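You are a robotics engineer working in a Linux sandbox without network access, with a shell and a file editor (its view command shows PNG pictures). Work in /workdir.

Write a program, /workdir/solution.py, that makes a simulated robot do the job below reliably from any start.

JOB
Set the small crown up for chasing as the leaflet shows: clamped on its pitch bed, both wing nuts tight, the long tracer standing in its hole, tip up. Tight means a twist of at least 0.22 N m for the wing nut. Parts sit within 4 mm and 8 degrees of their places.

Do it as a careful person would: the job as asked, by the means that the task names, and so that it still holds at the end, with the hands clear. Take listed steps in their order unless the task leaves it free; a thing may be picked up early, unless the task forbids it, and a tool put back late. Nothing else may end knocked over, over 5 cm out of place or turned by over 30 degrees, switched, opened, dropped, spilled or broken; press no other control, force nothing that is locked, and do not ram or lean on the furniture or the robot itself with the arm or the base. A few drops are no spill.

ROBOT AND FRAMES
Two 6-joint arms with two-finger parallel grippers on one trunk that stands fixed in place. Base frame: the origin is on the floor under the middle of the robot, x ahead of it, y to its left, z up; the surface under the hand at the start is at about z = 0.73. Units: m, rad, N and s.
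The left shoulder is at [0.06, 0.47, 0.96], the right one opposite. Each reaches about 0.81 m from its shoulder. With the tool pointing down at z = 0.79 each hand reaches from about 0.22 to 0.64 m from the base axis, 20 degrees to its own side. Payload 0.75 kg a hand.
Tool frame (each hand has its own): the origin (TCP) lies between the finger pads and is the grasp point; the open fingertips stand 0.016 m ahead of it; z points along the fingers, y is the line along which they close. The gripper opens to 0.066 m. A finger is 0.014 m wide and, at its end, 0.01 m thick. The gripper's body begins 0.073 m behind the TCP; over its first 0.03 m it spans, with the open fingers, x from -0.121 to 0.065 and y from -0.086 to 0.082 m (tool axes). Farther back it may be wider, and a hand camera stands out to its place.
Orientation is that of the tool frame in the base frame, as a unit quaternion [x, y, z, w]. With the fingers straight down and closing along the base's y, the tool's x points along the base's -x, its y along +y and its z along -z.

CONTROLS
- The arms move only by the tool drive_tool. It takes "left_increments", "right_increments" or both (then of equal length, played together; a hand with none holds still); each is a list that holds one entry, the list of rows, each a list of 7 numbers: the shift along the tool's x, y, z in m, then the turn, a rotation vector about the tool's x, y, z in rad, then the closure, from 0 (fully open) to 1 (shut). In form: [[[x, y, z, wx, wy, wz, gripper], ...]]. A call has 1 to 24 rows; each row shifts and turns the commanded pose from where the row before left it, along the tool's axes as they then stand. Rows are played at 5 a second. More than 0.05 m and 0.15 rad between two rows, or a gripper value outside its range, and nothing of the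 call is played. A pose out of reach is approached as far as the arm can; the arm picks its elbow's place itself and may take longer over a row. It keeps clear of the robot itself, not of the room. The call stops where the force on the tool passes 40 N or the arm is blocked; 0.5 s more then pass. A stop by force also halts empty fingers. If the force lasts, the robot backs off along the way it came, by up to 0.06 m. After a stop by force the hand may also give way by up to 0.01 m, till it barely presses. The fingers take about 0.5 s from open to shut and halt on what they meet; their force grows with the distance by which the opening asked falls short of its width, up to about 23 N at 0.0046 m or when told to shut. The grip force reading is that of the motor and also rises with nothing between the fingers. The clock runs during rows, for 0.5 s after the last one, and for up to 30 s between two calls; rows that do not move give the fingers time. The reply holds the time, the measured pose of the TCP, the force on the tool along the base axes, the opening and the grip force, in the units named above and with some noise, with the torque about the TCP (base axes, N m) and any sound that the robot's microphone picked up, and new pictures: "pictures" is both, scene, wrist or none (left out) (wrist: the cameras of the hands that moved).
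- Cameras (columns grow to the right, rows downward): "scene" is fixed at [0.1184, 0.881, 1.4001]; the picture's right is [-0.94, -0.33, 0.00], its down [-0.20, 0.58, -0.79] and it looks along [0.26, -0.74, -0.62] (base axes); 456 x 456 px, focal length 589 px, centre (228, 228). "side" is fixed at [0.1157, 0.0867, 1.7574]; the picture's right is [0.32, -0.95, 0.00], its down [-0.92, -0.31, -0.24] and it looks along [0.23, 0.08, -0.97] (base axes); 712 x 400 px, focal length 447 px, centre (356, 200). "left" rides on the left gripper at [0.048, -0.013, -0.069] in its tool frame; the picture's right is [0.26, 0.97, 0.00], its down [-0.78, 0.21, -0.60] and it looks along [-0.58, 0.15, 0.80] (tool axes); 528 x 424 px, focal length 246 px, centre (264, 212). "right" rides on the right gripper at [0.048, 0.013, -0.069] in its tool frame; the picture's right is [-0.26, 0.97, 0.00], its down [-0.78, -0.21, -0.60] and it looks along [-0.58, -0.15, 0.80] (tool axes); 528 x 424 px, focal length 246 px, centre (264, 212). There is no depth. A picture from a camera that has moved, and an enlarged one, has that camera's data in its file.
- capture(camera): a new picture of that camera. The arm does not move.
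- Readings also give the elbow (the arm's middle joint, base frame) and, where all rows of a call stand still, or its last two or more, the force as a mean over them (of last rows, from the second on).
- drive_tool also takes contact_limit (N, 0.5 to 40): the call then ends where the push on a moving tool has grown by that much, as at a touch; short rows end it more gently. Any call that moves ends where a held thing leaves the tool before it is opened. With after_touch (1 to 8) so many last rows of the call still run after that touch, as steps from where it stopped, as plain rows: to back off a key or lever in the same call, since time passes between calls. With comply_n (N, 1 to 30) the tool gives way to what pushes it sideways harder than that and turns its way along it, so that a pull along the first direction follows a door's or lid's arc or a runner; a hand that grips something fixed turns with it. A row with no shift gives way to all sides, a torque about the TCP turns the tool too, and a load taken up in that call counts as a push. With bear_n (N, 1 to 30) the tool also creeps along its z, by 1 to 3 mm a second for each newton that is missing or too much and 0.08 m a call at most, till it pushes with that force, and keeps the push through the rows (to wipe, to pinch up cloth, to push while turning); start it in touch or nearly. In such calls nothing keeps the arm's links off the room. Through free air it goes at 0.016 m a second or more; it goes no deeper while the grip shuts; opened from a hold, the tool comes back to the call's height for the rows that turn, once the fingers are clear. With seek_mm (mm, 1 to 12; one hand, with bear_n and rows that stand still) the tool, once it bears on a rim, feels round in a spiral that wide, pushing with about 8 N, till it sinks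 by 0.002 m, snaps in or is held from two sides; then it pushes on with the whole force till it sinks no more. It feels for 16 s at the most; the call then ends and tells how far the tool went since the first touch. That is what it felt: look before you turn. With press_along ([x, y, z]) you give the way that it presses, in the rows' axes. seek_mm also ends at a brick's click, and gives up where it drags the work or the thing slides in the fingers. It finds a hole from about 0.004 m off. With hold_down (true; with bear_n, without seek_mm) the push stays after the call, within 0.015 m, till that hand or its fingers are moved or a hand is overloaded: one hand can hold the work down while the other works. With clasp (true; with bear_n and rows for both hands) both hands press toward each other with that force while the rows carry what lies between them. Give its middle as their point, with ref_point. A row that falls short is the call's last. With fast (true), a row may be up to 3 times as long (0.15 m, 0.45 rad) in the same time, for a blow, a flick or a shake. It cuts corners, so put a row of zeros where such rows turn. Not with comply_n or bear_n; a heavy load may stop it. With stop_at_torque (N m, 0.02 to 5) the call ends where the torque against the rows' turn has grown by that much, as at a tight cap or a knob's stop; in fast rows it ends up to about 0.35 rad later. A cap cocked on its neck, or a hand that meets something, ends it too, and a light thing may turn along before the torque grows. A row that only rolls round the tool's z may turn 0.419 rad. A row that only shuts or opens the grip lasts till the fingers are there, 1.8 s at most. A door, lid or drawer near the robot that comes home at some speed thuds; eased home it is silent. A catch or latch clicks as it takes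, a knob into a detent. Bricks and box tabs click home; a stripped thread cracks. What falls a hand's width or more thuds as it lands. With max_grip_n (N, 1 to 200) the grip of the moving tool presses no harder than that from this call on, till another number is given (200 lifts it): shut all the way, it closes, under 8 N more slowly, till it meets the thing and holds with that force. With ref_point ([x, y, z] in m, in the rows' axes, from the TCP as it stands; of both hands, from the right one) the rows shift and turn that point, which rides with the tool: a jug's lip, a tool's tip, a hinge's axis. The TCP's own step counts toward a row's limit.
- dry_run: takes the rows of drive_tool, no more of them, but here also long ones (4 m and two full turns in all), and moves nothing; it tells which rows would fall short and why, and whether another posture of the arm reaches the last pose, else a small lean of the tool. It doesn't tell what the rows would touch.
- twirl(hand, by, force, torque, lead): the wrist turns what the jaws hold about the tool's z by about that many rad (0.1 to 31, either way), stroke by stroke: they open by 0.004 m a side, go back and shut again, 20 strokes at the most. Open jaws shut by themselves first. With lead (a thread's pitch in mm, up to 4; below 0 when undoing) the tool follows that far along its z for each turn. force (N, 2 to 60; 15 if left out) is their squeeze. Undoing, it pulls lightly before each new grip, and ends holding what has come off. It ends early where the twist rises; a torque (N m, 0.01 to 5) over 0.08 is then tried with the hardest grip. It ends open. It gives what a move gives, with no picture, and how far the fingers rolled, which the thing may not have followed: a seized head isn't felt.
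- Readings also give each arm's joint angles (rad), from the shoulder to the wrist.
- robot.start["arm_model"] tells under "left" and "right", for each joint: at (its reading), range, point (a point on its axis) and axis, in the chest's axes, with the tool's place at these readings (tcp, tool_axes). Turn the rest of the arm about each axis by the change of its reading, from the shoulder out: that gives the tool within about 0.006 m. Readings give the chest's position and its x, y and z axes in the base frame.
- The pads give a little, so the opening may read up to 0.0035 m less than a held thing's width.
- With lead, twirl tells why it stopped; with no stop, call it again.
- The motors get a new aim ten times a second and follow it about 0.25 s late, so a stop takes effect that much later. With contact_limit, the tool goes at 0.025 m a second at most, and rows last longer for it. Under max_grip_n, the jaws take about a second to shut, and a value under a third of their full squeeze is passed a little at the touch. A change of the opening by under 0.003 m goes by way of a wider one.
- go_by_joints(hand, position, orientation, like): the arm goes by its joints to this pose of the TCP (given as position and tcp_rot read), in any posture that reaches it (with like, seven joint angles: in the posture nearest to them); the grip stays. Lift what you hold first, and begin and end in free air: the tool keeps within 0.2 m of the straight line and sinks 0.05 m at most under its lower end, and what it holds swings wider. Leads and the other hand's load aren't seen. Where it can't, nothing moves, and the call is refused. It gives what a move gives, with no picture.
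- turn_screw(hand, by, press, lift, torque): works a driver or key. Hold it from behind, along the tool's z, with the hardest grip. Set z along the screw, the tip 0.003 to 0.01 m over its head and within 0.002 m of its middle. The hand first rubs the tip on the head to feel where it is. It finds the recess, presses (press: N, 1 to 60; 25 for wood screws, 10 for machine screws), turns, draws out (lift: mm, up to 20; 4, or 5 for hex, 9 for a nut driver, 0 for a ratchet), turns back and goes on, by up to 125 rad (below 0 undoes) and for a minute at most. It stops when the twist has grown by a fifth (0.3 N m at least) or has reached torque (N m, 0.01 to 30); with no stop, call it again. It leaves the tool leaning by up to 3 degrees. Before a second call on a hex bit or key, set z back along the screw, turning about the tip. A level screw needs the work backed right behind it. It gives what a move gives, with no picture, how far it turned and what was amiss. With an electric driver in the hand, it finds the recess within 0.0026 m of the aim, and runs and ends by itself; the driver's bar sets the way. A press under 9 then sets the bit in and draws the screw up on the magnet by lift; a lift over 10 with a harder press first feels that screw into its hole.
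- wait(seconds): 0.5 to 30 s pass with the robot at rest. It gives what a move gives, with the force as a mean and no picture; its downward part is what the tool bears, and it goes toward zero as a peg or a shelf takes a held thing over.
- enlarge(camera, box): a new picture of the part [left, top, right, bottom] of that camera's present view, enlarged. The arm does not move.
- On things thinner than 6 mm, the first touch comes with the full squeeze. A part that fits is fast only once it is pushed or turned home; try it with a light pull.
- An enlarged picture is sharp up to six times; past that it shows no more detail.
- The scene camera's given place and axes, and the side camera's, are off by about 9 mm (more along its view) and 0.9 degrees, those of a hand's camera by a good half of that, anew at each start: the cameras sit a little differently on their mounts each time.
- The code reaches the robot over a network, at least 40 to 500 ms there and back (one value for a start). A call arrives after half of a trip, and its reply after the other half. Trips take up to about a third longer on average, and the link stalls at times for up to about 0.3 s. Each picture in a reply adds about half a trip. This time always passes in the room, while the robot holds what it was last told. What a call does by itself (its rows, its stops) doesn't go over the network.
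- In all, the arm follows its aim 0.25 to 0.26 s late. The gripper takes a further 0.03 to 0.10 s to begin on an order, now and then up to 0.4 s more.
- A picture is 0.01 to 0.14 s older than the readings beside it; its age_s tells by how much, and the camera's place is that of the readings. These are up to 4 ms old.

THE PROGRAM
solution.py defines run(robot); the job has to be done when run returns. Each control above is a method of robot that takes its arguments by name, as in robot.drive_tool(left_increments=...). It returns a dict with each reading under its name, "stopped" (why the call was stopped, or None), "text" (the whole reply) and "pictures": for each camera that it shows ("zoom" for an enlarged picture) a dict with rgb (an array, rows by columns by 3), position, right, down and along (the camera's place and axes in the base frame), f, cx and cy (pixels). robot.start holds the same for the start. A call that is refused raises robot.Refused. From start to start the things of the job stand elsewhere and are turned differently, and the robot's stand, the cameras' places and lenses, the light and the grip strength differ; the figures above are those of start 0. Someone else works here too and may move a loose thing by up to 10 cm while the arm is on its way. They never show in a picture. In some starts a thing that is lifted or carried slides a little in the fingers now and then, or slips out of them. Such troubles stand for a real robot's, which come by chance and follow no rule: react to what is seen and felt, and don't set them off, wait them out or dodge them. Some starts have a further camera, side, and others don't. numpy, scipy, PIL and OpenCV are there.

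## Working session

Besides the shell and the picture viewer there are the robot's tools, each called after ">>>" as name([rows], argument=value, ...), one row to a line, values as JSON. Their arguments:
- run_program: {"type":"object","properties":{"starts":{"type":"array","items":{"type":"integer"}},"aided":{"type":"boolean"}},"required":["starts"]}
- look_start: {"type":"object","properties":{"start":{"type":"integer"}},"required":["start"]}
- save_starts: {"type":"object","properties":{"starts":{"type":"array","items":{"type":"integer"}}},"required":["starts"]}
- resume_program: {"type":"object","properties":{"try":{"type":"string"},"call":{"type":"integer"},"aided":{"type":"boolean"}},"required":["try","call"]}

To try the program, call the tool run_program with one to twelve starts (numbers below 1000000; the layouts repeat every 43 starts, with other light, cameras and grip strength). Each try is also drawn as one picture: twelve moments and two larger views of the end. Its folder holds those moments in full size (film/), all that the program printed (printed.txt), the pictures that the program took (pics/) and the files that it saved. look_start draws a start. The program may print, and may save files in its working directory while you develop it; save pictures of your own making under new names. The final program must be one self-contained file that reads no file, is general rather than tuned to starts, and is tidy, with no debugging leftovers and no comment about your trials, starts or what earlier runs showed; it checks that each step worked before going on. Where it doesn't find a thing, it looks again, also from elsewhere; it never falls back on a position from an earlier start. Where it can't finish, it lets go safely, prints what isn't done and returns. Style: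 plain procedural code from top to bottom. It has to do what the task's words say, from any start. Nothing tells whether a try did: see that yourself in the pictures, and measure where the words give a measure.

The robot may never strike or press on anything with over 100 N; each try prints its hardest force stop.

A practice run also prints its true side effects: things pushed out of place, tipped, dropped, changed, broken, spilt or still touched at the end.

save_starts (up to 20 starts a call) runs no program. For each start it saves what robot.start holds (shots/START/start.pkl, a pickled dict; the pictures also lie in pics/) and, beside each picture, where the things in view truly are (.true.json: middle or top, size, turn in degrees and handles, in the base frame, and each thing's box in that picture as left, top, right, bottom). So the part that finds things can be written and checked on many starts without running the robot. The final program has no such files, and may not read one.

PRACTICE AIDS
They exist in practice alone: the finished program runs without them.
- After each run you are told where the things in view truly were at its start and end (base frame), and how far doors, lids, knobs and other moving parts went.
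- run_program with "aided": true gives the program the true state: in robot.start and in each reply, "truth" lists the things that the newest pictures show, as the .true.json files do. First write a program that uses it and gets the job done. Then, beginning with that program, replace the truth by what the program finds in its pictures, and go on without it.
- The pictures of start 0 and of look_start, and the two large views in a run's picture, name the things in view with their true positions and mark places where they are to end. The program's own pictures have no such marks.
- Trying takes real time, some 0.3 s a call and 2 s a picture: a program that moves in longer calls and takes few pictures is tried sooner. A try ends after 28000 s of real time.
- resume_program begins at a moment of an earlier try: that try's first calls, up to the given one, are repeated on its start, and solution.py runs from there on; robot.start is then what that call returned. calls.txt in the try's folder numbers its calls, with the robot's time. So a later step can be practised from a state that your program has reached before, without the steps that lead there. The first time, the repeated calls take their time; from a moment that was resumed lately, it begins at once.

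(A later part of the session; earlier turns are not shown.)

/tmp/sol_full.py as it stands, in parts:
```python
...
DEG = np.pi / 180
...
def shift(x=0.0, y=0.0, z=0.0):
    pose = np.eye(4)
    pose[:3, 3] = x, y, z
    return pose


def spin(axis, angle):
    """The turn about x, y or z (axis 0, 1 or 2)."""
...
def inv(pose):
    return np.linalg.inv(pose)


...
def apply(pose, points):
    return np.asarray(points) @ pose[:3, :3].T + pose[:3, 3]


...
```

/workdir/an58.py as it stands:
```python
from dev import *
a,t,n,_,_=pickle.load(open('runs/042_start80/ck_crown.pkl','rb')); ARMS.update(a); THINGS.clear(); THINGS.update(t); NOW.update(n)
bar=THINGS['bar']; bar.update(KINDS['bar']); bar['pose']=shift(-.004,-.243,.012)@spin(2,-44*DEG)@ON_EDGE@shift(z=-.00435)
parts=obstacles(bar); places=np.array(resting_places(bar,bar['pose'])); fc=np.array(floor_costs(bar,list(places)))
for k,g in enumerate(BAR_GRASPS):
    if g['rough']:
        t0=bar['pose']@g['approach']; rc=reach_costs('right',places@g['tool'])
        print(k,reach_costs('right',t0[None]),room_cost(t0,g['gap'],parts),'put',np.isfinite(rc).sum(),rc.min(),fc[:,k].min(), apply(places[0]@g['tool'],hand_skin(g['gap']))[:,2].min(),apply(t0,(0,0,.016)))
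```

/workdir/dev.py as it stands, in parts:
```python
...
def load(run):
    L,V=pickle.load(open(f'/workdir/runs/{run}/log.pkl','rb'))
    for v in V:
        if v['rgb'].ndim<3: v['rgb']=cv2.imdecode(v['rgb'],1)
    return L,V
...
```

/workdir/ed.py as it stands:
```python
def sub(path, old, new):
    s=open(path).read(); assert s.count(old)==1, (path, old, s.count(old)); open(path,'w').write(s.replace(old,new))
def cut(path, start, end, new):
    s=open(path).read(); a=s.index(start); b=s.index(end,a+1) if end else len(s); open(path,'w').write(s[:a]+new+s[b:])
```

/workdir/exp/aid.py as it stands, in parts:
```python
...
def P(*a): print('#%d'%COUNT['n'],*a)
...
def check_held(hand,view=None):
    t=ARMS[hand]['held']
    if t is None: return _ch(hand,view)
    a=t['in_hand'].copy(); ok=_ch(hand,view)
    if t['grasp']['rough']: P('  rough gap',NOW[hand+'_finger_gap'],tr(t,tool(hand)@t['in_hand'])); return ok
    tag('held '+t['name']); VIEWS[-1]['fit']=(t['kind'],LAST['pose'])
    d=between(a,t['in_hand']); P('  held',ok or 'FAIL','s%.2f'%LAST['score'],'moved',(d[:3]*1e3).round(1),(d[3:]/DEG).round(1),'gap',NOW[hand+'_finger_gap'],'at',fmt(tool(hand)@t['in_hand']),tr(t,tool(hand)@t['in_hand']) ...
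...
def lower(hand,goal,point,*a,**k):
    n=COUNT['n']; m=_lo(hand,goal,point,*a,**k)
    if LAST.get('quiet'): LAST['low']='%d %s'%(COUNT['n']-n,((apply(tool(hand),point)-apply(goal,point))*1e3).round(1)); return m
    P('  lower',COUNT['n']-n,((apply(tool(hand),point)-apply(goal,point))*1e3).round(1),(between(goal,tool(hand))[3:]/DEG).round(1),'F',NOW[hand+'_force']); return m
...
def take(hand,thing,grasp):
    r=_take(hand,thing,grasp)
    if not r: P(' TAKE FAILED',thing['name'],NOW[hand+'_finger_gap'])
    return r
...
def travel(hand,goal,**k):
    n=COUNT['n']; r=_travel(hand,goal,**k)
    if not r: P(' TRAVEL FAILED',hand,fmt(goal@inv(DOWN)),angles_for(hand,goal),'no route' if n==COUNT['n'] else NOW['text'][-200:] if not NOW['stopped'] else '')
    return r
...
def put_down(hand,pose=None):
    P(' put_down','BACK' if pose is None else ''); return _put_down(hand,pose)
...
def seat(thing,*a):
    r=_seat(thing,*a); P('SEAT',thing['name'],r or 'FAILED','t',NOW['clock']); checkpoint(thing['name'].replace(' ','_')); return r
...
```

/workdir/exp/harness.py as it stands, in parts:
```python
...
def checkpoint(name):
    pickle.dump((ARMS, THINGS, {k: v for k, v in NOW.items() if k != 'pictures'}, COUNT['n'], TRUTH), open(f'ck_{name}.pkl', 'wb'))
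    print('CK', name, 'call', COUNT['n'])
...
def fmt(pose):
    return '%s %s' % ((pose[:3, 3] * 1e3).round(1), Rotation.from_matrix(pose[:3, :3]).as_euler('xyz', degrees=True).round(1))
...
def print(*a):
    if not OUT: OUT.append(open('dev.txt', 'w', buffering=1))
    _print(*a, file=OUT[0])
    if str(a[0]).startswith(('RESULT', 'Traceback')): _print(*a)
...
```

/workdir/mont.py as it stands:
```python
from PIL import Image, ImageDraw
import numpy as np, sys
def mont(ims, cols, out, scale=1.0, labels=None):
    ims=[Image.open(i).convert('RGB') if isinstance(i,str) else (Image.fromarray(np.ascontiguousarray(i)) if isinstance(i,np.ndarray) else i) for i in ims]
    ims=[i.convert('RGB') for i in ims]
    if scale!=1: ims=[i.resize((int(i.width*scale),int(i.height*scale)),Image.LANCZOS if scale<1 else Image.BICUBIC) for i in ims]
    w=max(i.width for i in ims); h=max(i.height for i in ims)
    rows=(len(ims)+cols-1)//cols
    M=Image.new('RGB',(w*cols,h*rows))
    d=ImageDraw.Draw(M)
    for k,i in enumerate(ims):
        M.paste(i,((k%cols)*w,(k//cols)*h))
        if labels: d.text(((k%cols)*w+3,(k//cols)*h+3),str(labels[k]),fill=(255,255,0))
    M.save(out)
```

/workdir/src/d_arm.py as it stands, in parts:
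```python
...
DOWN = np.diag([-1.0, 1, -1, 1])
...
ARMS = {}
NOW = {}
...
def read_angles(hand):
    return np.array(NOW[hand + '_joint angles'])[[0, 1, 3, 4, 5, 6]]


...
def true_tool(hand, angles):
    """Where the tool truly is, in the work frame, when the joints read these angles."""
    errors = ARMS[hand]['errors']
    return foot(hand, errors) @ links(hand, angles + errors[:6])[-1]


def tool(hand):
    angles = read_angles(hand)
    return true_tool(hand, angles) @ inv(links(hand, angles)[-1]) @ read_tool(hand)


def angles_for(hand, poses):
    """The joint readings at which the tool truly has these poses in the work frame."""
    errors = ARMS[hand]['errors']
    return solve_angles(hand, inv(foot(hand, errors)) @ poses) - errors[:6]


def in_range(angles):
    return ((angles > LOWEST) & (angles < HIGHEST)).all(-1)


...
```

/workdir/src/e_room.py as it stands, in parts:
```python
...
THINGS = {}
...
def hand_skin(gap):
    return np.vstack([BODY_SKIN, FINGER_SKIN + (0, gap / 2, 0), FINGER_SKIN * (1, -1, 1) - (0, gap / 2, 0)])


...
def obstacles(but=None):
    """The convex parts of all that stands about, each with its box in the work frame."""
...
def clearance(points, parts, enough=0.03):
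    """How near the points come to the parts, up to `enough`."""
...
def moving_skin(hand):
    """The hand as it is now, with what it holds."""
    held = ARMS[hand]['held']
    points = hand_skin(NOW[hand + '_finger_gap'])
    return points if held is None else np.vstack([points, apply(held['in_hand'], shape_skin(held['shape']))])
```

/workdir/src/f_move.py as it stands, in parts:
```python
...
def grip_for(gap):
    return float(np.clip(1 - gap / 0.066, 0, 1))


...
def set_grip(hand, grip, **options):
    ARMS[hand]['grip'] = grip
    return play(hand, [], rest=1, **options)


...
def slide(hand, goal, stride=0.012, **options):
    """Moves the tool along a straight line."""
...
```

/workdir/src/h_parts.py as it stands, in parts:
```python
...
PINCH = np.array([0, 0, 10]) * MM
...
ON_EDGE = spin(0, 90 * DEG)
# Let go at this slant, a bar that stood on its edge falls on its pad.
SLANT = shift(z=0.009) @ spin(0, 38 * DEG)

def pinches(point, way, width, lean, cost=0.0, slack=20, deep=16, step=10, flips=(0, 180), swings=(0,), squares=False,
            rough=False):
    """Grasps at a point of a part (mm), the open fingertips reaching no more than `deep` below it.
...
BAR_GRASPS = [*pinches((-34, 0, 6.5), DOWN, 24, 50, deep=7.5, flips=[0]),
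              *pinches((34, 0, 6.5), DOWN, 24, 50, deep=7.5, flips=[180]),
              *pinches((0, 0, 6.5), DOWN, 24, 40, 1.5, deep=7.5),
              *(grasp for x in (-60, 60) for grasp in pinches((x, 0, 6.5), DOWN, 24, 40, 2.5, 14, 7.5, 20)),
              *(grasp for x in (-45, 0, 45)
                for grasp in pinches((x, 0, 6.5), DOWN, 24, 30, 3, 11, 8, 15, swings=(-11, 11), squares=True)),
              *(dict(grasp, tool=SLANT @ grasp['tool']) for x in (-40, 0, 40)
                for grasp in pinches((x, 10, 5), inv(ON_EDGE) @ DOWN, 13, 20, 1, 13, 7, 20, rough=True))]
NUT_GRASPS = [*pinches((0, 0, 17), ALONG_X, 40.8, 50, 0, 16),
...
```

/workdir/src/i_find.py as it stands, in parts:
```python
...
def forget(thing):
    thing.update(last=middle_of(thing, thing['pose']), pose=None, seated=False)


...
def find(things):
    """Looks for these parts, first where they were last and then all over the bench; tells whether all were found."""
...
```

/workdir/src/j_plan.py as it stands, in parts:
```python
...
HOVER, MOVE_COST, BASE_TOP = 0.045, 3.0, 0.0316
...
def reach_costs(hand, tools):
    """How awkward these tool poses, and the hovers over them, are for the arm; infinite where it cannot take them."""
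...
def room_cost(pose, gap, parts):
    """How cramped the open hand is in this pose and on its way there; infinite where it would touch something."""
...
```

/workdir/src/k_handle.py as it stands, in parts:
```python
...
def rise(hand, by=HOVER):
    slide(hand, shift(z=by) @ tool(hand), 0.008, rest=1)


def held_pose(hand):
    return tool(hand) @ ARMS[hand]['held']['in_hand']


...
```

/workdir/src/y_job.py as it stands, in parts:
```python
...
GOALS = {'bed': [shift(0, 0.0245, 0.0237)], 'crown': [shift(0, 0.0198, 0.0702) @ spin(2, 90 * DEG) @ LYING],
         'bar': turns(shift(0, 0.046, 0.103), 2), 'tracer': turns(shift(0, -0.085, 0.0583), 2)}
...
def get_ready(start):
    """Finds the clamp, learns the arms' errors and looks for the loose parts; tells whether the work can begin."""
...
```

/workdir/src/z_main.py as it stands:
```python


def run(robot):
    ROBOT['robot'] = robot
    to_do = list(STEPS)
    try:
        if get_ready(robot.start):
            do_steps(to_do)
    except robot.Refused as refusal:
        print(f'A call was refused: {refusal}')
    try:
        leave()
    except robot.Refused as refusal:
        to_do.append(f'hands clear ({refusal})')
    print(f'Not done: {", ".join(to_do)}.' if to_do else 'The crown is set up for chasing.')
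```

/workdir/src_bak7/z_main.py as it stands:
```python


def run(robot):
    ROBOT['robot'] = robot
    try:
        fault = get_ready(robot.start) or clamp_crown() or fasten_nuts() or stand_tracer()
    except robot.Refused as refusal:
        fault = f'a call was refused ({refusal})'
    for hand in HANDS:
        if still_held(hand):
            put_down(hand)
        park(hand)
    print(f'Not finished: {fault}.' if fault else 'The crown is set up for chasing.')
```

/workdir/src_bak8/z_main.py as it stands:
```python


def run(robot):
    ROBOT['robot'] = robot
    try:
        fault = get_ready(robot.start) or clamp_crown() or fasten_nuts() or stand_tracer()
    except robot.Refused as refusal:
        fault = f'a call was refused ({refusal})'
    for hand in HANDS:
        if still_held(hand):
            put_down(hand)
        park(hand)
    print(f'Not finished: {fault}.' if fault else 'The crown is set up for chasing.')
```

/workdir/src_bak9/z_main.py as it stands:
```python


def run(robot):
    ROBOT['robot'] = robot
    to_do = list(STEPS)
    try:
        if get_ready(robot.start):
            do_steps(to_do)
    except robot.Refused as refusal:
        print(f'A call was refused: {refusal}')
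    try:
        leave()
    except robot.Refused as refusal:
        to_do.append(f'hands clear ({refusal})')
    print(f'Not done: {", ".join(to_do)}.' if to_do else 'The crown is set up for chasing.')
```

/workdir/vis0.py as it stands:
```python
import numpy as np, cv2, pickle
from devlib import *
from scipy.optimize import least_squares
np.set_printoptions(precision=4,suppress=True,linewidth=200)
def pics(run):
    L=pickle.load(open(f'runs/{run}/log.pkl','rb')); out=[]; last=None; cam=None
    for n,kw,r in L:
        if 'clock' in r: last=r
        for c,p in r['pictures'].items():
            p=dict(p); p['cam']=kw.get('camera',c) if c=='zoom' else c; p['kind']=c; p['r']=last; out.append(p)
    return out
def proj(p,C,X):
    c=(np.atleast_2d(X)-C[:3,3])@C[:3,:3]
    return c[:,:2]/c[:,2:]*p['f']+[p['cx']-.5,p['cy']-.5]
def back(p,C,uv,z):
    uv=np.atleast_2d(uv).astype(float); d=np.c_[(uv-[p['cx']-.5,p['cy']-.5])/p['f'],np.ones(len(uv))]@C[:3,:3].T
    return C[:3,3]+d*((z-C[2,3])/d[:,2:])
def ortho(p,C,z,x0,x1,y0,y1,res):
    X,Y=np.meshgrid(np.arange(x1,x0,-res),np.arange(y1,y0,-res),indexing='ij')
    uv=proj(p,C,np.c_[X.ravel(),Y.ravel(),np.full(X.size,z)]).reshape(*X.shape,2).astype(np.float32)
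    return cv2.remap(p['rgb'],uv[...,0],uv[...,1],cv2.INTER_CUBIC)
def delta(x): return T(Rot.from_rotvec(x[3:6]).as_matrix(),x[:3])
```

```bash
cd /workdir && cat > e1.py <<'E'
from ed import *
sub('src/h_parts.py','SLANT = shift(z=0.009)','SLANT = shift(z=0.011)')
sub('src/h_parts.py','''for x in (-40, 0, 40)
                for grasp in pinches((x, 10, 5), inv(ON_EDGE) @ DOWN, 13, 20, 1, 13, 7, 20, rough=True))]''','''for x in range(-60, 61, 30)
                for grasp in pinches((x, 10, 5), inv(ON_EDGE) @ DOWN, 13, 10, 1, 13, 6, rough=True))]''')
E
python3 e1.py; python3 an58.py | head -8; python3 an57.py | tail -12 | cut -c1-200
cat > exp/edge.py <<'E'
def main(robot):
    get_ready(robot.start); checkpoint('ready')
    bar = THINGS['bar']; hand = 'right'
    tilt = lambda: [t.get('tilt') for t in TRUTH['last'] if t['name'] == 'clamp bar']
    for k in range(5):
        if not find([bar]): break
        P('bar is', fmt(bar['pose']), tilt())
        if bar['pose'][2, 2] < .7: break
        parts = obstacles(bar); out = []
        for g in BAR_GRASPS:
            if g['rough'] or abs(apply(g['tool'], PINCH)[0]) < .055: continue
            t0 = bar['pose'] @ g['approach']
            if reach_costs(hand, t0[None])[0] == np.inf or room_cost(t0, g['gap'], parts) == np.inf: continue
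            for s in (88, -88, 83, -83, 78, -78):
                for y in (-.3, -.27, -.33):
                    for yaw in (0, 30, -30, 180, 150, 210):
                        tl = shift(-.11, y, .014) @ spin(2, yaw * DEG) @ spin(0, s * DEG) @ g['tool']
                        if in_range(angles_for(hand, np.array([tl, shift(z=HOVER) @ tl]))).all() and clearance(apply(tl, hand_skin(.04)), parts) > .003: out.append((-abs(s), len(out), g, tl))
        if not out: break
        _, _, g, best = min(out)
        if not take(hand, bar, g) or not check_held(hand): continue
        best = best @ inv(g['tool']) @ inv(bar['in_hand'])
        P('drop', fmt(best @ bar['in_hand']))
        if not travel(hand, shift(z=HOVER) @ best): put_down(hand); continue
        slide(hand, shift(z=.015) @ best, .008, rest=1); lower(hand, shift(z=-.002) @ best, PINCH)
        bar['pose'], ARMS[hand]['held'] = held_pose(hand), None
        set_grip(hand, grip_for(.045)); slide(hand, tool(hand) @ shift(z=-.03), .008); rise(hand); forget(bar); bar['last'][2] = .01
    checkpoint('edge')
    print('RESULT', tilt(), seat(bar, GOALS['bar']), tilt())
E
./build.sh exp/harness.py exp/aid.py exp/edge.py
```

```text
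120 [0.062] 0 put 98 1.7250437161635601 0.9324517364757419 0.002278452336381638 [-0.047 -0.203  0.017]
121 [0.062] 0 put 98 1.7250437161635601 0.9324517364757419 0.002278452336381638 [-0.047 -0.203  0.017]
122 [0.] 0 put 90 1.6809908226597143 0.43167432120054866 0.002278452336381638 [-0.048 -0.202  0.016]
123 [0.] 0 put 88 1.6809908226597143 0.43167432120054866 0.002278452336381638 [-0.048 -0.202  0.016]
124 [0.062] 0 put 94 1.7250437161635601 0.9324517364757419 0.002278452336381638 [-0.048 -0.201  0.017]
125 [0.062] 0 put 91 1.7250437161635601 0.9324517364757419 0.002278452336381638 [-0.048 -0.201  0.017]
126 [0.062] 0 put 96 1.7250437161635601 0.9324517364757419 0.002278452336381638 [-0.025 -0.223  0.017]
127 [0.062] 0 put 97 1.7250437161635601 0.9324517364757419 0.002278452336381638 [-0.025 -0.223  0.017]
       [ 0.   ,  0.   ,  1.   ,  0.035],
       [ 0.   ,  0.   ,  0.   ,  1.   ]]), 'last': np.False_, 'cost': np.float64(9.342489688407454)} 2.916372060775757
{'approach': array([[ 1.   ,  0.   ,  0.   , -0.06 ],
       [ 0.   , -0.   , -1.   ,  0.02 ],
       [-0.   ,  1.   , -0.   ,  0.005],
       [ 0.   ,  0.   ,  0.   ,  1.   ]]), 'tool': array([[ 1.   ,  0.   ,  0.   , -0.06 ],
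       [ 0.   , -0.616, -0.788,  0.013],
       [-0.   ,  0.788, -0.616,  0.027],
       [ 0.   ,  0.   ,  0.   ,  1.   ]]), 'width': 0.013000000000000001, 'gap': 0.026000000000000002, 'cost': 1, 'rough': True} [[-1.    -0.     0.     0.03 ]
 [ 0.     0.616  0.788 -0.083]
 [-0.     0.788 -0.616  0.062]
 [ 0.     0.     0.     1.   ]]
2025 solution.py
```

>>> run_program(starts=[80], aided=true)

```text
start 80: the program ran to its end; ended at 438 s after 298 calls; force stops 0; side effects: none; picture: runs/045_start80/film.png
truly, at the start (base frame, m): pitch bed middle [0.602, 0.362, 0.76], turned 34.0 degrees; small pitch-filled crown middle [0.427, 0.297, 0.78], turned 0.0 degrees; clamp bar middle [0.439, -0.216, 0.757], turned -174.0 degrees; long tracer middle [0.6, -0.233, 0.764], turned -90.0 degrees; wing nut middle [0.519, -0.218, 0.756], turned -121.0 degrees; wing nut middle [0.576, -0.285, 0.756], turned 162.0 degrees; chasing clamp middle [0.467, 0.052, 0.807], turned -90.0 degrees; grey work board middle [0.502, 0.052, 0.747], turned -90.0 degrees
truly, at the end (base frame, m): pitch bed middle [0.602, 0.362, 0.76], turned 34.0 degrees; small pitch-filled crown middle [0.426, 0.297, 0.78], turned 0.0 degrees; clamp bar middle [0.467, 0.098, 0.852], turned -90.0 degrees; long tracer middle [0.599, -0.233, 0.764], turned -90.0 degrees; wing nut middle [0.519, -0.218, 0.756], turned -121.0 degrees; wing nut middle [0.576, -0.285, 0.756], turned 162.0 degrees; chasing clamp middle [0.467, 0.052, 0.807], turned -90.0 degrees; grey work board middle [0.502, 0.052, 0.747], turned -90.0 degrees; leaflet middle [0.818, -0.025, 0.863], turned -91.0 degrees
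RESULT [0] left [0]
```

```bash
cd /workdir && tail -n +8 runs/045_start80/dev.txt | cut -c1-170
```

```text
#61 bar is [ -28.2 -267.3    6.7] [  0.3   4.7 -84.2] [5]
#64  confirm bar True s0.77 moved [-0.2 -0.6  0.4] [ 0.2  0.3 -0. ] T[-0.3 -0.2 -0.6] y-174.0 t5
#72   lower 7 [0.4 0.2 0.5] [ 0.3 -0.6  0.1] F [-1.2, -0.3, 2.8]
#76   held True s0.67 moved [-0.3 -0.4  0.5] [-0.4 -0.2  0.5] gap 0.023 at [ -29.7 -269.2   48.1] [  0.6   4.4 -84.9] T[ 0.2 -0.6 -0.5] y-175.0 t5
#76 drop [-110. -300.   14.] [83.  0.  0.]
#76  TRAVEL FAILED right [-174.1 -317.1   61.2] [ 83.   -2.9 -19.4] [ 0.09  0.84  2.64  2.05  1.58 -1.91] no route
#76  put_down BACK
#79   held True s0.66 moved [0.1 0.1 0.1] [-0.  0.  0.] gap 0.023 at [ -30.  -266.4   52.2] [  0.1   5.1 -84.2] T[-0.   0.2 -0.4] y-174.0 t5
#88   lower 8 [-0.8 -1.1  0.2] [ 0.   0.1 -0. ] F [-3.7, -3.2, 2.7]
#90 bar is [ -28.4 -267.9    7.1] [ -0.    4.9 -84.3] [5]
#93  confirm bar True s0.69 moved [-1.1 -1.3 -0.5] [-0.2 -0.4  0.1] T[-0.5 -0.5 -1.1] y-174.0 t5
#102   lower 8 [-2.1 -1.6 -3.5] [-0.6 -0.  -0.1] F [-5.6, -4.6, 2.1]
#106   held True s0.66 moved [-2.3 -1.4 -0.3] [-1.   0.4  2. ] gap 0.0231 at [ -32.9 -269.8   50.5] [  1.9   4.8 -85.6] T[-0.1 -0.2 -0.1] y-175.0 t5
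#106 drop [-110. -300.   14.] [83.  0.  0.]
#106  TRAVEL FAILED right [-171.5 -312.1   60.7] [ 82.5  -4.4 -20.3] [ 0.13  0.84  2.65  2.11  1.59 -1.92] no route
#106  put_down BACK
#109   held True s0.66 moved [-0.1 -0.1  0. ] [ 0.1  0.  -0. ] gap 0.0231 at [ -60.7 -270.    47.6] [ -0.1   0.2 -89.9] T[ 0.3 -0.  -1. ] y-180.0 t1
#120   lower 10 [0.9 1.4 2.6] [-0.5 -0.3 -0.3] F [-6.2, -6.0, 5.6]
#122 bar is [ -60. -270.    3.] [  0.   0. -90.] [0]
#124  confirm bar True s0.75 moved [1.5 2.1 0.1] [0.1 0.1 0.1] T[0.6 1.1 0.5] y-180.0 t0
#132   lower 7 [-2.2 -1.3 -0.4] [-0.   0.2 -0. ] F [-6.2, -2.8, 2.8]
#135   held True s0.77 moved [0.2 1.5 1. ] [0.3 0.5 1.5] gap 0.0231 at [ -59.1 -269.9   43.6] [ -0.1   0.2 -91.8] T[ 0.9 -0.9 -1. ] y178.0 t0
#135 drop [-110. -330.   14.] [-83.   0. 150.]
#137  TRAVEL FAILED right [-168.  -316.2   61. ] [-83.1  -0.9 170.3] [0.03 0.79 2.53 1.82 1.47 1.43] body; short by 0.015 m and 0.052 rad)
right joints allow a turn about the tool's z of: [1.571, -4.363]
chest position: [0.0, -0.0, 0.96]
chest axes: [[1.0, 0.0, 0.0], [0.0, 1.0, 0.0], [0.0, 0.0, 1.0]]
#137  put_down BACK
#141   held True s0.78 moved [-0.8 -1.2  7.2] [ 0.2 -5.9 -1.2] gap 0.023 at [ -57.9 -271.    43. ] [ -0.3  -5.6 -88.7] T[ 0.1 -0.6 -1.6] y-179.0 t5
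#149   lower 7 [-1.2 -0.3 -0.2] [-0.1  0.1 -0.1] F [-2.5, -2.1, 3.0]
#151 bar is [ -58.5 -267.9    3.1] [ -0.1   0.1 -89.9] [0]
#153  confirm bar True s0.73 moved [-1.4  0.7  0. ] [ 0.3  0.7 -0.3] T[0.2 0.7 0.5] y180.0 t0
#161   lower 7 [-0.  -0.2 -0.2] [-0.4 -0.1  0.2] F [-2.2, -2.1, 3.0]
#164   held True s0.81 moved [-0.5  0.4  1.2] [ 0.3 -0.1  0.3] gap 0.0227 at [ -60.4 -268.9   43.7] [ -1.2  -0.1 -90.7] T[ 0.6  0.1 -0.9] y179.0 t0
#164 drop [-110. -330.   14.] [-83.   0. 150.]
#166  TRAVEL FAILED right [-166.7 -316.4   61.1] [-83.1  -2.1 170.2] [0.03 0.79 2.52 1.82 1.47 1.46] body; short by 0.011 m and 0.035 rad)
right joints allow a turn about the tool's z of: [1.571, -4.363]
chest position: [0.0, -0.0, 0.96]
chest axes: [[1.0, 0.0, 0.0], [0.0, 1.0, 0.0], [0.0, 0.0, 1.0]]
#166  put_down BACK
#169   held True s0.80 moved [-0.3  0.   0.2] [ 0.  -0.1  0. ] gap 0.0227 at [ -56.1 -268.4   54.1] [  0.2   1.  -90.5] T[ 0.9 -0.5 -0.5] y180.0 t1
#177   lower 7 [ 0.2 -0.   0. ] [-0.2 -0.8  0.2] F [-4.6, -4.3, 5.0]
#179 bar is [ -59.9 -267.3    3.1] [ -0.9   0.3 -90.3] [0]
#182  confirm bar True s0.74 moved [-0.   0.7  0.3] [ 0.1 -0.   0.2] T[0.2 0.5 0.8] y-180.0 t0
#189   lower 6 [-1.2 -0.9  0.2] [ 0.1  0.5 -0.1] F [-5.6, -4.1, 3.0]
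#192   held True s0.78 moved [0.4 0.8 0.6] [0.1 0.4 0.7] gap 0.0231 at [ -60.  -267.    42.8] [ -1.4   0.3 -91.2] T[ 0.1 -0.1 -0.8] y179.0 t0
#192 drop [-110. -330.   14.] [-83.   0. 150.]
#194  TRAVEL FAILED right [-167.6 -316.5   61.2] [-83.3  -1.7 170. ] [0.03 0.8  2.53 1.82 1.47 1.44] body; short by 0.016 m and 0.052 rad)
right joints allow a turn about the tool's z of: [1.571, -4.363]
chest position: [0.0, -0.0, 0.96]
chest axes: [[1.0, 0.0, 0.0], [0.0, 1.0, 0.0], [0.0, 0.0, 1.0]]
#194  put_down BACK
#198   held True s0.75 moved [ 0.8 -0.5  4.9] [ 0.2 -4.5 -0.5] gap 0.023 at [ -58.8 -266.1   43.3] [ -0.9  -3.8 -89.4] T[ 0.2  0.2 -1.3] y-179.0 t4
#208   lower 9 [0.5 0.9 0.2] [ 0.2 -0.1  0. ] F [0.7, 1.4, 2.6]
CK edge call 210
#210 plan bar ('right', 'g5 w24 l1>0', '[-30.  -70.   34.6] [  0.   0. 120.]', False, 6.0) 1.3s
#212  confirm bar True s0.85 moved [ 0.1  1.4 -0.2] [-0.3  0.6 -0. ] T[ 0.3 -0.2  0.6] y180.0 t0
#221   lower 8 [-1.1 -0.6 -0. ] [-0.1  0.  -0.1] F [-2.0, -2.2, 3.6]
#224   held True s0.79 moved [ 0.5 -0.1  0.9] [ 0.8 -0.3 -0.3] gap 0.023 at [ -62.6 -266.4   43.5] [ -2.4  -0.5 -89.6] T[-0.4  0.7 -0.1] y-180.0 t1
#224  put_down 
  [225 drive_tool] STOP stopped in row 10 (right hand): the held thing left the tool; the commanded pose is now the measured one
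#225  TRAVEL FAILED right [-13.3 -99.   96.6] [  0.8   0.4 119.7] [ 0.82  0.95  0.75  0.02  1.43 -1.24] 
#225   LOST bar [  -6. -199.   15.]
#225   held FAIL s0.79 moved [0. 0. 0.] [0. 0. 0.] gap 0.0 at [  -5.6 -198.7   57.2] [ -1.3   0.7 -25.2] T[36.5 27.3 54.6] y-154.0 t0
#229  study bar s0.85 [ -41.7 -226.1    3.1] [ -0.    0.  -64.5] T[ 0.3 -0.1  0.5] y-154.0 t0
#229 plan bar ('right', 'g16 w24 l0>0', '[-30.  -70.   34.6] [  0.   0. -60.]', False, 6.0) 1.3s
#231  confirm bar True s0.84 moved [-0.1  0.5  0.3] [ 0.  -0.4 -0. ] T[0.2 0.4 0.7] y-154.0 t0
#239   lower 7 [ 0.8 -0.3 -0. ] [ 0.2  0.  -0. ] F [-2.1, -1.0, 3.4]
#242   held True s0.77 moved [-0.3  0.1  0.3] [ 0.7 -0.3 -0.3] gap 0.0228 at [ -42.  -226.3   44.8] [  0.9   0.1 -64.2] T[-0.1  0.7  0.2] y-154.0 t1
#242  put_down 
#244   held True s0.78 moved [ 0.   0.  -0.2] [-0.2  0.2  0.1] gap 0.0227 at [-31.1 -70.2  78.4] [ -0.3  -0.2 -60. ] T[ 0.9  0.8 -0.2] y-150.0 t1
#256   lower 11 [0.2 0.4 1.5] [-0.1 -0.5 -0.1] F [-2.2, -2.8, 3.8]
#258 plan bar ('left', 'g5 w24 l0>0', '[  0.  46. 103.] [0. 0. 0.]', True, 3.0) 0.0s
#261  confirm bar True s0.84 moved [-0.3 -0.7  0.8] [-0.2 -0.  -0.3] T[-0.3 -0.7  0.8] y-150.0 t0
#269   lower 7 [-0.1 -0.3 -0.7] [-0.2 -0.1 -0. ] F [3.0, -4.3, 1.3]
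#272   held True s0.78 moved [-0.5  0.7  0. ] [ 1.2 -0.1 -0.4] gap 0.0227 at [-30.  -69.6  75.4] [ -1.5   0.6 -60.1] T[ 1.1 -0.5  0.8] y-150.0 t1
#274   sight left True [ 0.1  0.1 -0.1  0.1  0.1 -0.1]
#274   held True s0.74 moved [ 0.4 -0.2  0.3] [ 1.3 -0.1  0.1] gap 0.0227 at [ -2.2  46.4 146.9] [-1.5 -0.2 -0.2] T[-0.2  0.5 -0.7] y-90.0 t1
#293   lower 18 [ 0.  -0.4  1.1] [-0.1 -0.1  0.2] F [-0.3, 1.6, 8.1]
#294   held True s0.70 moved [ 1.5 -0.1 -0.2] [-0.1 -0.5  0.2] gap 0.0227 at [ -1.4  45.5 103.2] [ 0.  -0.6 -0.1] T[-1.5 -0.5 -0.4] y-90.0 t3
#297  confirm bar True s0.84 moved [ 0.4 -0.1 -0.7] [ -0.9  -0.3 180. ] T[ 0.4 -0.1 -0.3] y-90.0 t0
#297 SEAT bar left t 437.6
CK bar call 297
RESULT [0] left [0]
```

```bash
cd /workdir && grep -l "no route" runs/0[34]*/dev.txt | while read f; do echo $f; grep "no route" $f | cut -c1-150 | head -2; done; cat > an59.py <<'E'
from dev import *
a,t,n,_,_=pickle.load(open('runs/042_start61/ck_tracer.pkl','rb')); ARMS.update(a); THINGS.clear(); THINGS.update(t); NOW.update(n)
hand='right'; start=read_angles(hand); pts=moving_skin(hand); parts=obstacles(); goal=np.array([0.15, -0.35, 1.95, 0, 1.45, 0.15])
def worst(q):
    P=apply(true_tool(hand,q),pts); c=[clearance(P,[p]) for p in parts]; k=int(np.argmin(c)); return round(c[k]*1e3,1),k,(parts[k][1]*1e3).round(),(parts[k][2]*1e3).round()
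print(start,tool(hand))
for h in (0,.02,.05,.1,.16,.24,.33,.45,.6): print(h,worst(start-[0,h,0,0,0,0]))
for s in np.linspace(0,1,11): print(s,worst((start-[0,.33,0,0,0,0])*(1-s)+goal*s))
E
python3 an59.py
```

```text
runs/036_start26/dev.txt
#471  TRAVEL FAILED right [ 66.1  43.6 186. ] [  6.  -14.9  29.3] [ 0.95  1.    0.39 -0.01  1.46  0.41] no route
runs/038_start61/dev.txt
#1288  TRAVEL FAILED right [ -89.1 -378.9  309.9] [ 2.5 -3.8  2. ] [ 0.15 -0.35  1.95 -0.    1.45  0.15] no route
runs/038_start62/dev.txt
#491  TRAVEL FAILED right [-67.4  46.3 190.6] [  0.    0.  179.9] [ 1.15  0.95  0.45 -0.06  1.76 -2.07] no route
runs/038_start77/dev.txt
#121  TRAVEL FAILED right [ -37.5 -334.4  307. ] [-1.1 -5.3 -2. ] [ 0.15 -0.35  1.95  0.    1.45  0.15] no route
runs/042_start110/dev.txt
#691  TRAVEL FAILED left [ 68.   46.  183.7] [  0.    0.  -22.5] [ 0.59  0.98  0.42 -0.    1.77  0.21] no route
#694  TRAVEL FAILED left [ 68.   46.  183.7] [  0.    0.  -22.5] [ 0.59  0.98  0.42 -0.    1.77  0.21] no route
runs/042_start13/dev.txt
#680  TRAVEL FAILED right [ -88.5 -430.2  308.5] [ 2.9 -3.2 -0.6] [ 0.15 -0.35  1.95 -0.    1.45  0.15] no route
runs/042_start61/dev.txt
#886  TRAVEL FAILED right [ -88.4 -379.4  309.7] [ 2.4 -3.8  2.1] [ 0.15 -0.35  1.95  0.    1.45  0.15] no route
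runs/045_start80/dev.txt
#76  TRAVEL FAILED right [-174.1 -317.1   61.2] [ 83.   -2.9 -19.4] [ 0.09  0.84  2.64  2.05  1.58 -1.91] no route
#106  TRAVEL FAILED right [-171.5 -312.1   60.7] [ 82.5  -4.4 -20.3] [ 0.13  0.84  2.65  2.11  1.59 -1.92] no route
[ 1.012  0.429  1.897 -1.058  0.648 -1.323] [[ 0.771  0.015  0.636 -0.011]
 [ 0.012 -1.     0.009 -0.087]
 [ 0.636  0.    -0.772  0.103]
 [ 0.     0.     0.     1.   ]]
0 (np.float64(10.1), 36, array([ -6., -91.,  12.]), array([  4., -81.,  86.]))
0.02 (np.float64(8.4), 37, array([ -6., -91.,  86.]), array([  4., -81., 107.]))
0.05 (np.float64(5.7), 37, array([ -6., -91.,  86.]), array([  4., -81., 107.]))
0.1 (np.float64(24.3), 37, array([ -6., -91.,  86.]), array([  4., -81., 107.]))
0.16 (30.0, 0, array([ -85., -120.,    8.]), array([ 85., 120.,  32.]))
0.24 (30.0, 0, array([ -85., -120.,    8.]), array([ 85., 120.,  32.]))
0.33 (30.0, 0, array([ -85., -120.,    8.]), array([ 85., 120.,  32.]))
0.45 (30.0, 0, array([ -85., -120.,    8.]), array([ 85., 120.,  32.]))
0.6 (30.0, 0, array([ -85., -120.,    8.]), array([ 85., 120.,  32.]))
0.0 (30.0, 0, array([ -85., -120.,    8.]), array([ 85., 120.,  32.]))
0.1 (30.0, 0, array([ -85., -120.,    8.]), array([ 85., 120.,  32.]))
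0.2 (30.0, 0, array([ -85., -120.,    8.]), array([ 85., 120.,  32.]))
0.30000000000000004 (30.0, 0, array([ -85., -120.,    8.]), array([ 85., 120.,  32.]))
0.4 (30.0, 0, array([ -85., -120.,    8.]), array([ 85., 120.,  32.]))
0.5 (30.0, 0, array([ -85., -120.,    8.]), array([ 85., 120.,  32.]))
0.6000000000000001 (30.0, 0, array([ -85., -120.,    8.]), array([ 85., 120.,  32.]))
0.7000000000000001 (30.0, 0, array([ -85., -120.,    8.]), array([ 85., 120.,  32.]))
0.8 (30.0, 0, array([ -85., -120.,    8.]), array([ 85., 120.,  32.]))
0.9 (30.0, 0, array([ -85., -120.,    8.]), array([ 85., 120.,  32.]))
1.0 (30.0, 0, array([ -85., -120.,    8.]), array([ 85., 120.,  32.]))
```

```bash
cd /workdir; ls; ls src; wc -l src/*.py; cat build.sh
```

```text
an1.py
an10.py
an11.py
an12.py
an13.py
an14.py
an15.py
an16.py
an17.py
an18.py
an19.py
an2.py
an20.py
an21.py
an22.py
an23.py
an24.py
an25.py
an26.py
an27.py
an28.py
an29.py
an3.py
an30.py
an31.py
an32.py
an33.py
an34.py
an35.py
an36.py
an37.py
an38.py
an39.py
an4.py
an40.py
an41.py
an42.py
an43.py
an44.py
an45.py
an46.py
an47.py
an48.py
an49.py
an5.py
an50.py
an51.py
an52.py
an53.py
an54.py
an55.py
an56.py
an57.py
an58.py
an59.py
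an6.py
an7.py
an8.py
an9.py
ba.py
build.sh
cams.pkl
col.pkl
cs.pkl
dev.py
devlib.py
e1.py
e_.py
ed.py
exp
exp1.py
exp2.py
fing.pkl
fit0.py
kin.py
mont.py
o.txt
o1.txt
o2.txt
pics
plan_a.txt
plan_b.txt
plot.py
refine.py
runs
shots
solution.py
src
src_bak5
src_bak6
src_bak7
src_bak8
src_bak9
start0
tab.py
tab2.py
vis0.py
vw.py
a_geometry.py
b_things.py
c_fit.py
d_arm.py
e_room.py
f_move.py
g_look.py
h_parts.py
i_find.py
j_plan.py
k_handle.py
l_nuts.py
y_job.py
z_main.py
  149 src/a_geometry.py
   37 src/b_things.py
   96 src/c_fit.py
  144 src/d_arm.py
   81 src/e_room.py
  217 src/f_move.py
  200 src/g_look.py
  107 src/h_parts.py
  323 src/i_find.py
  131 src/j_plan.py
  209 src/k_handle.py
  116 src/l_nuts.py
   50 src/y_job.py
   15 src/z_main.py
 1875 total
#!/bin/bash
# usage: build.sh [main file]
cd /workdir; cat src/[a-y]_*.py ${@:-src/z_main.py} > solution.py
python3 -c "import ast;ast.parse(open('solution.py').read())" && wc -l solution.py
```

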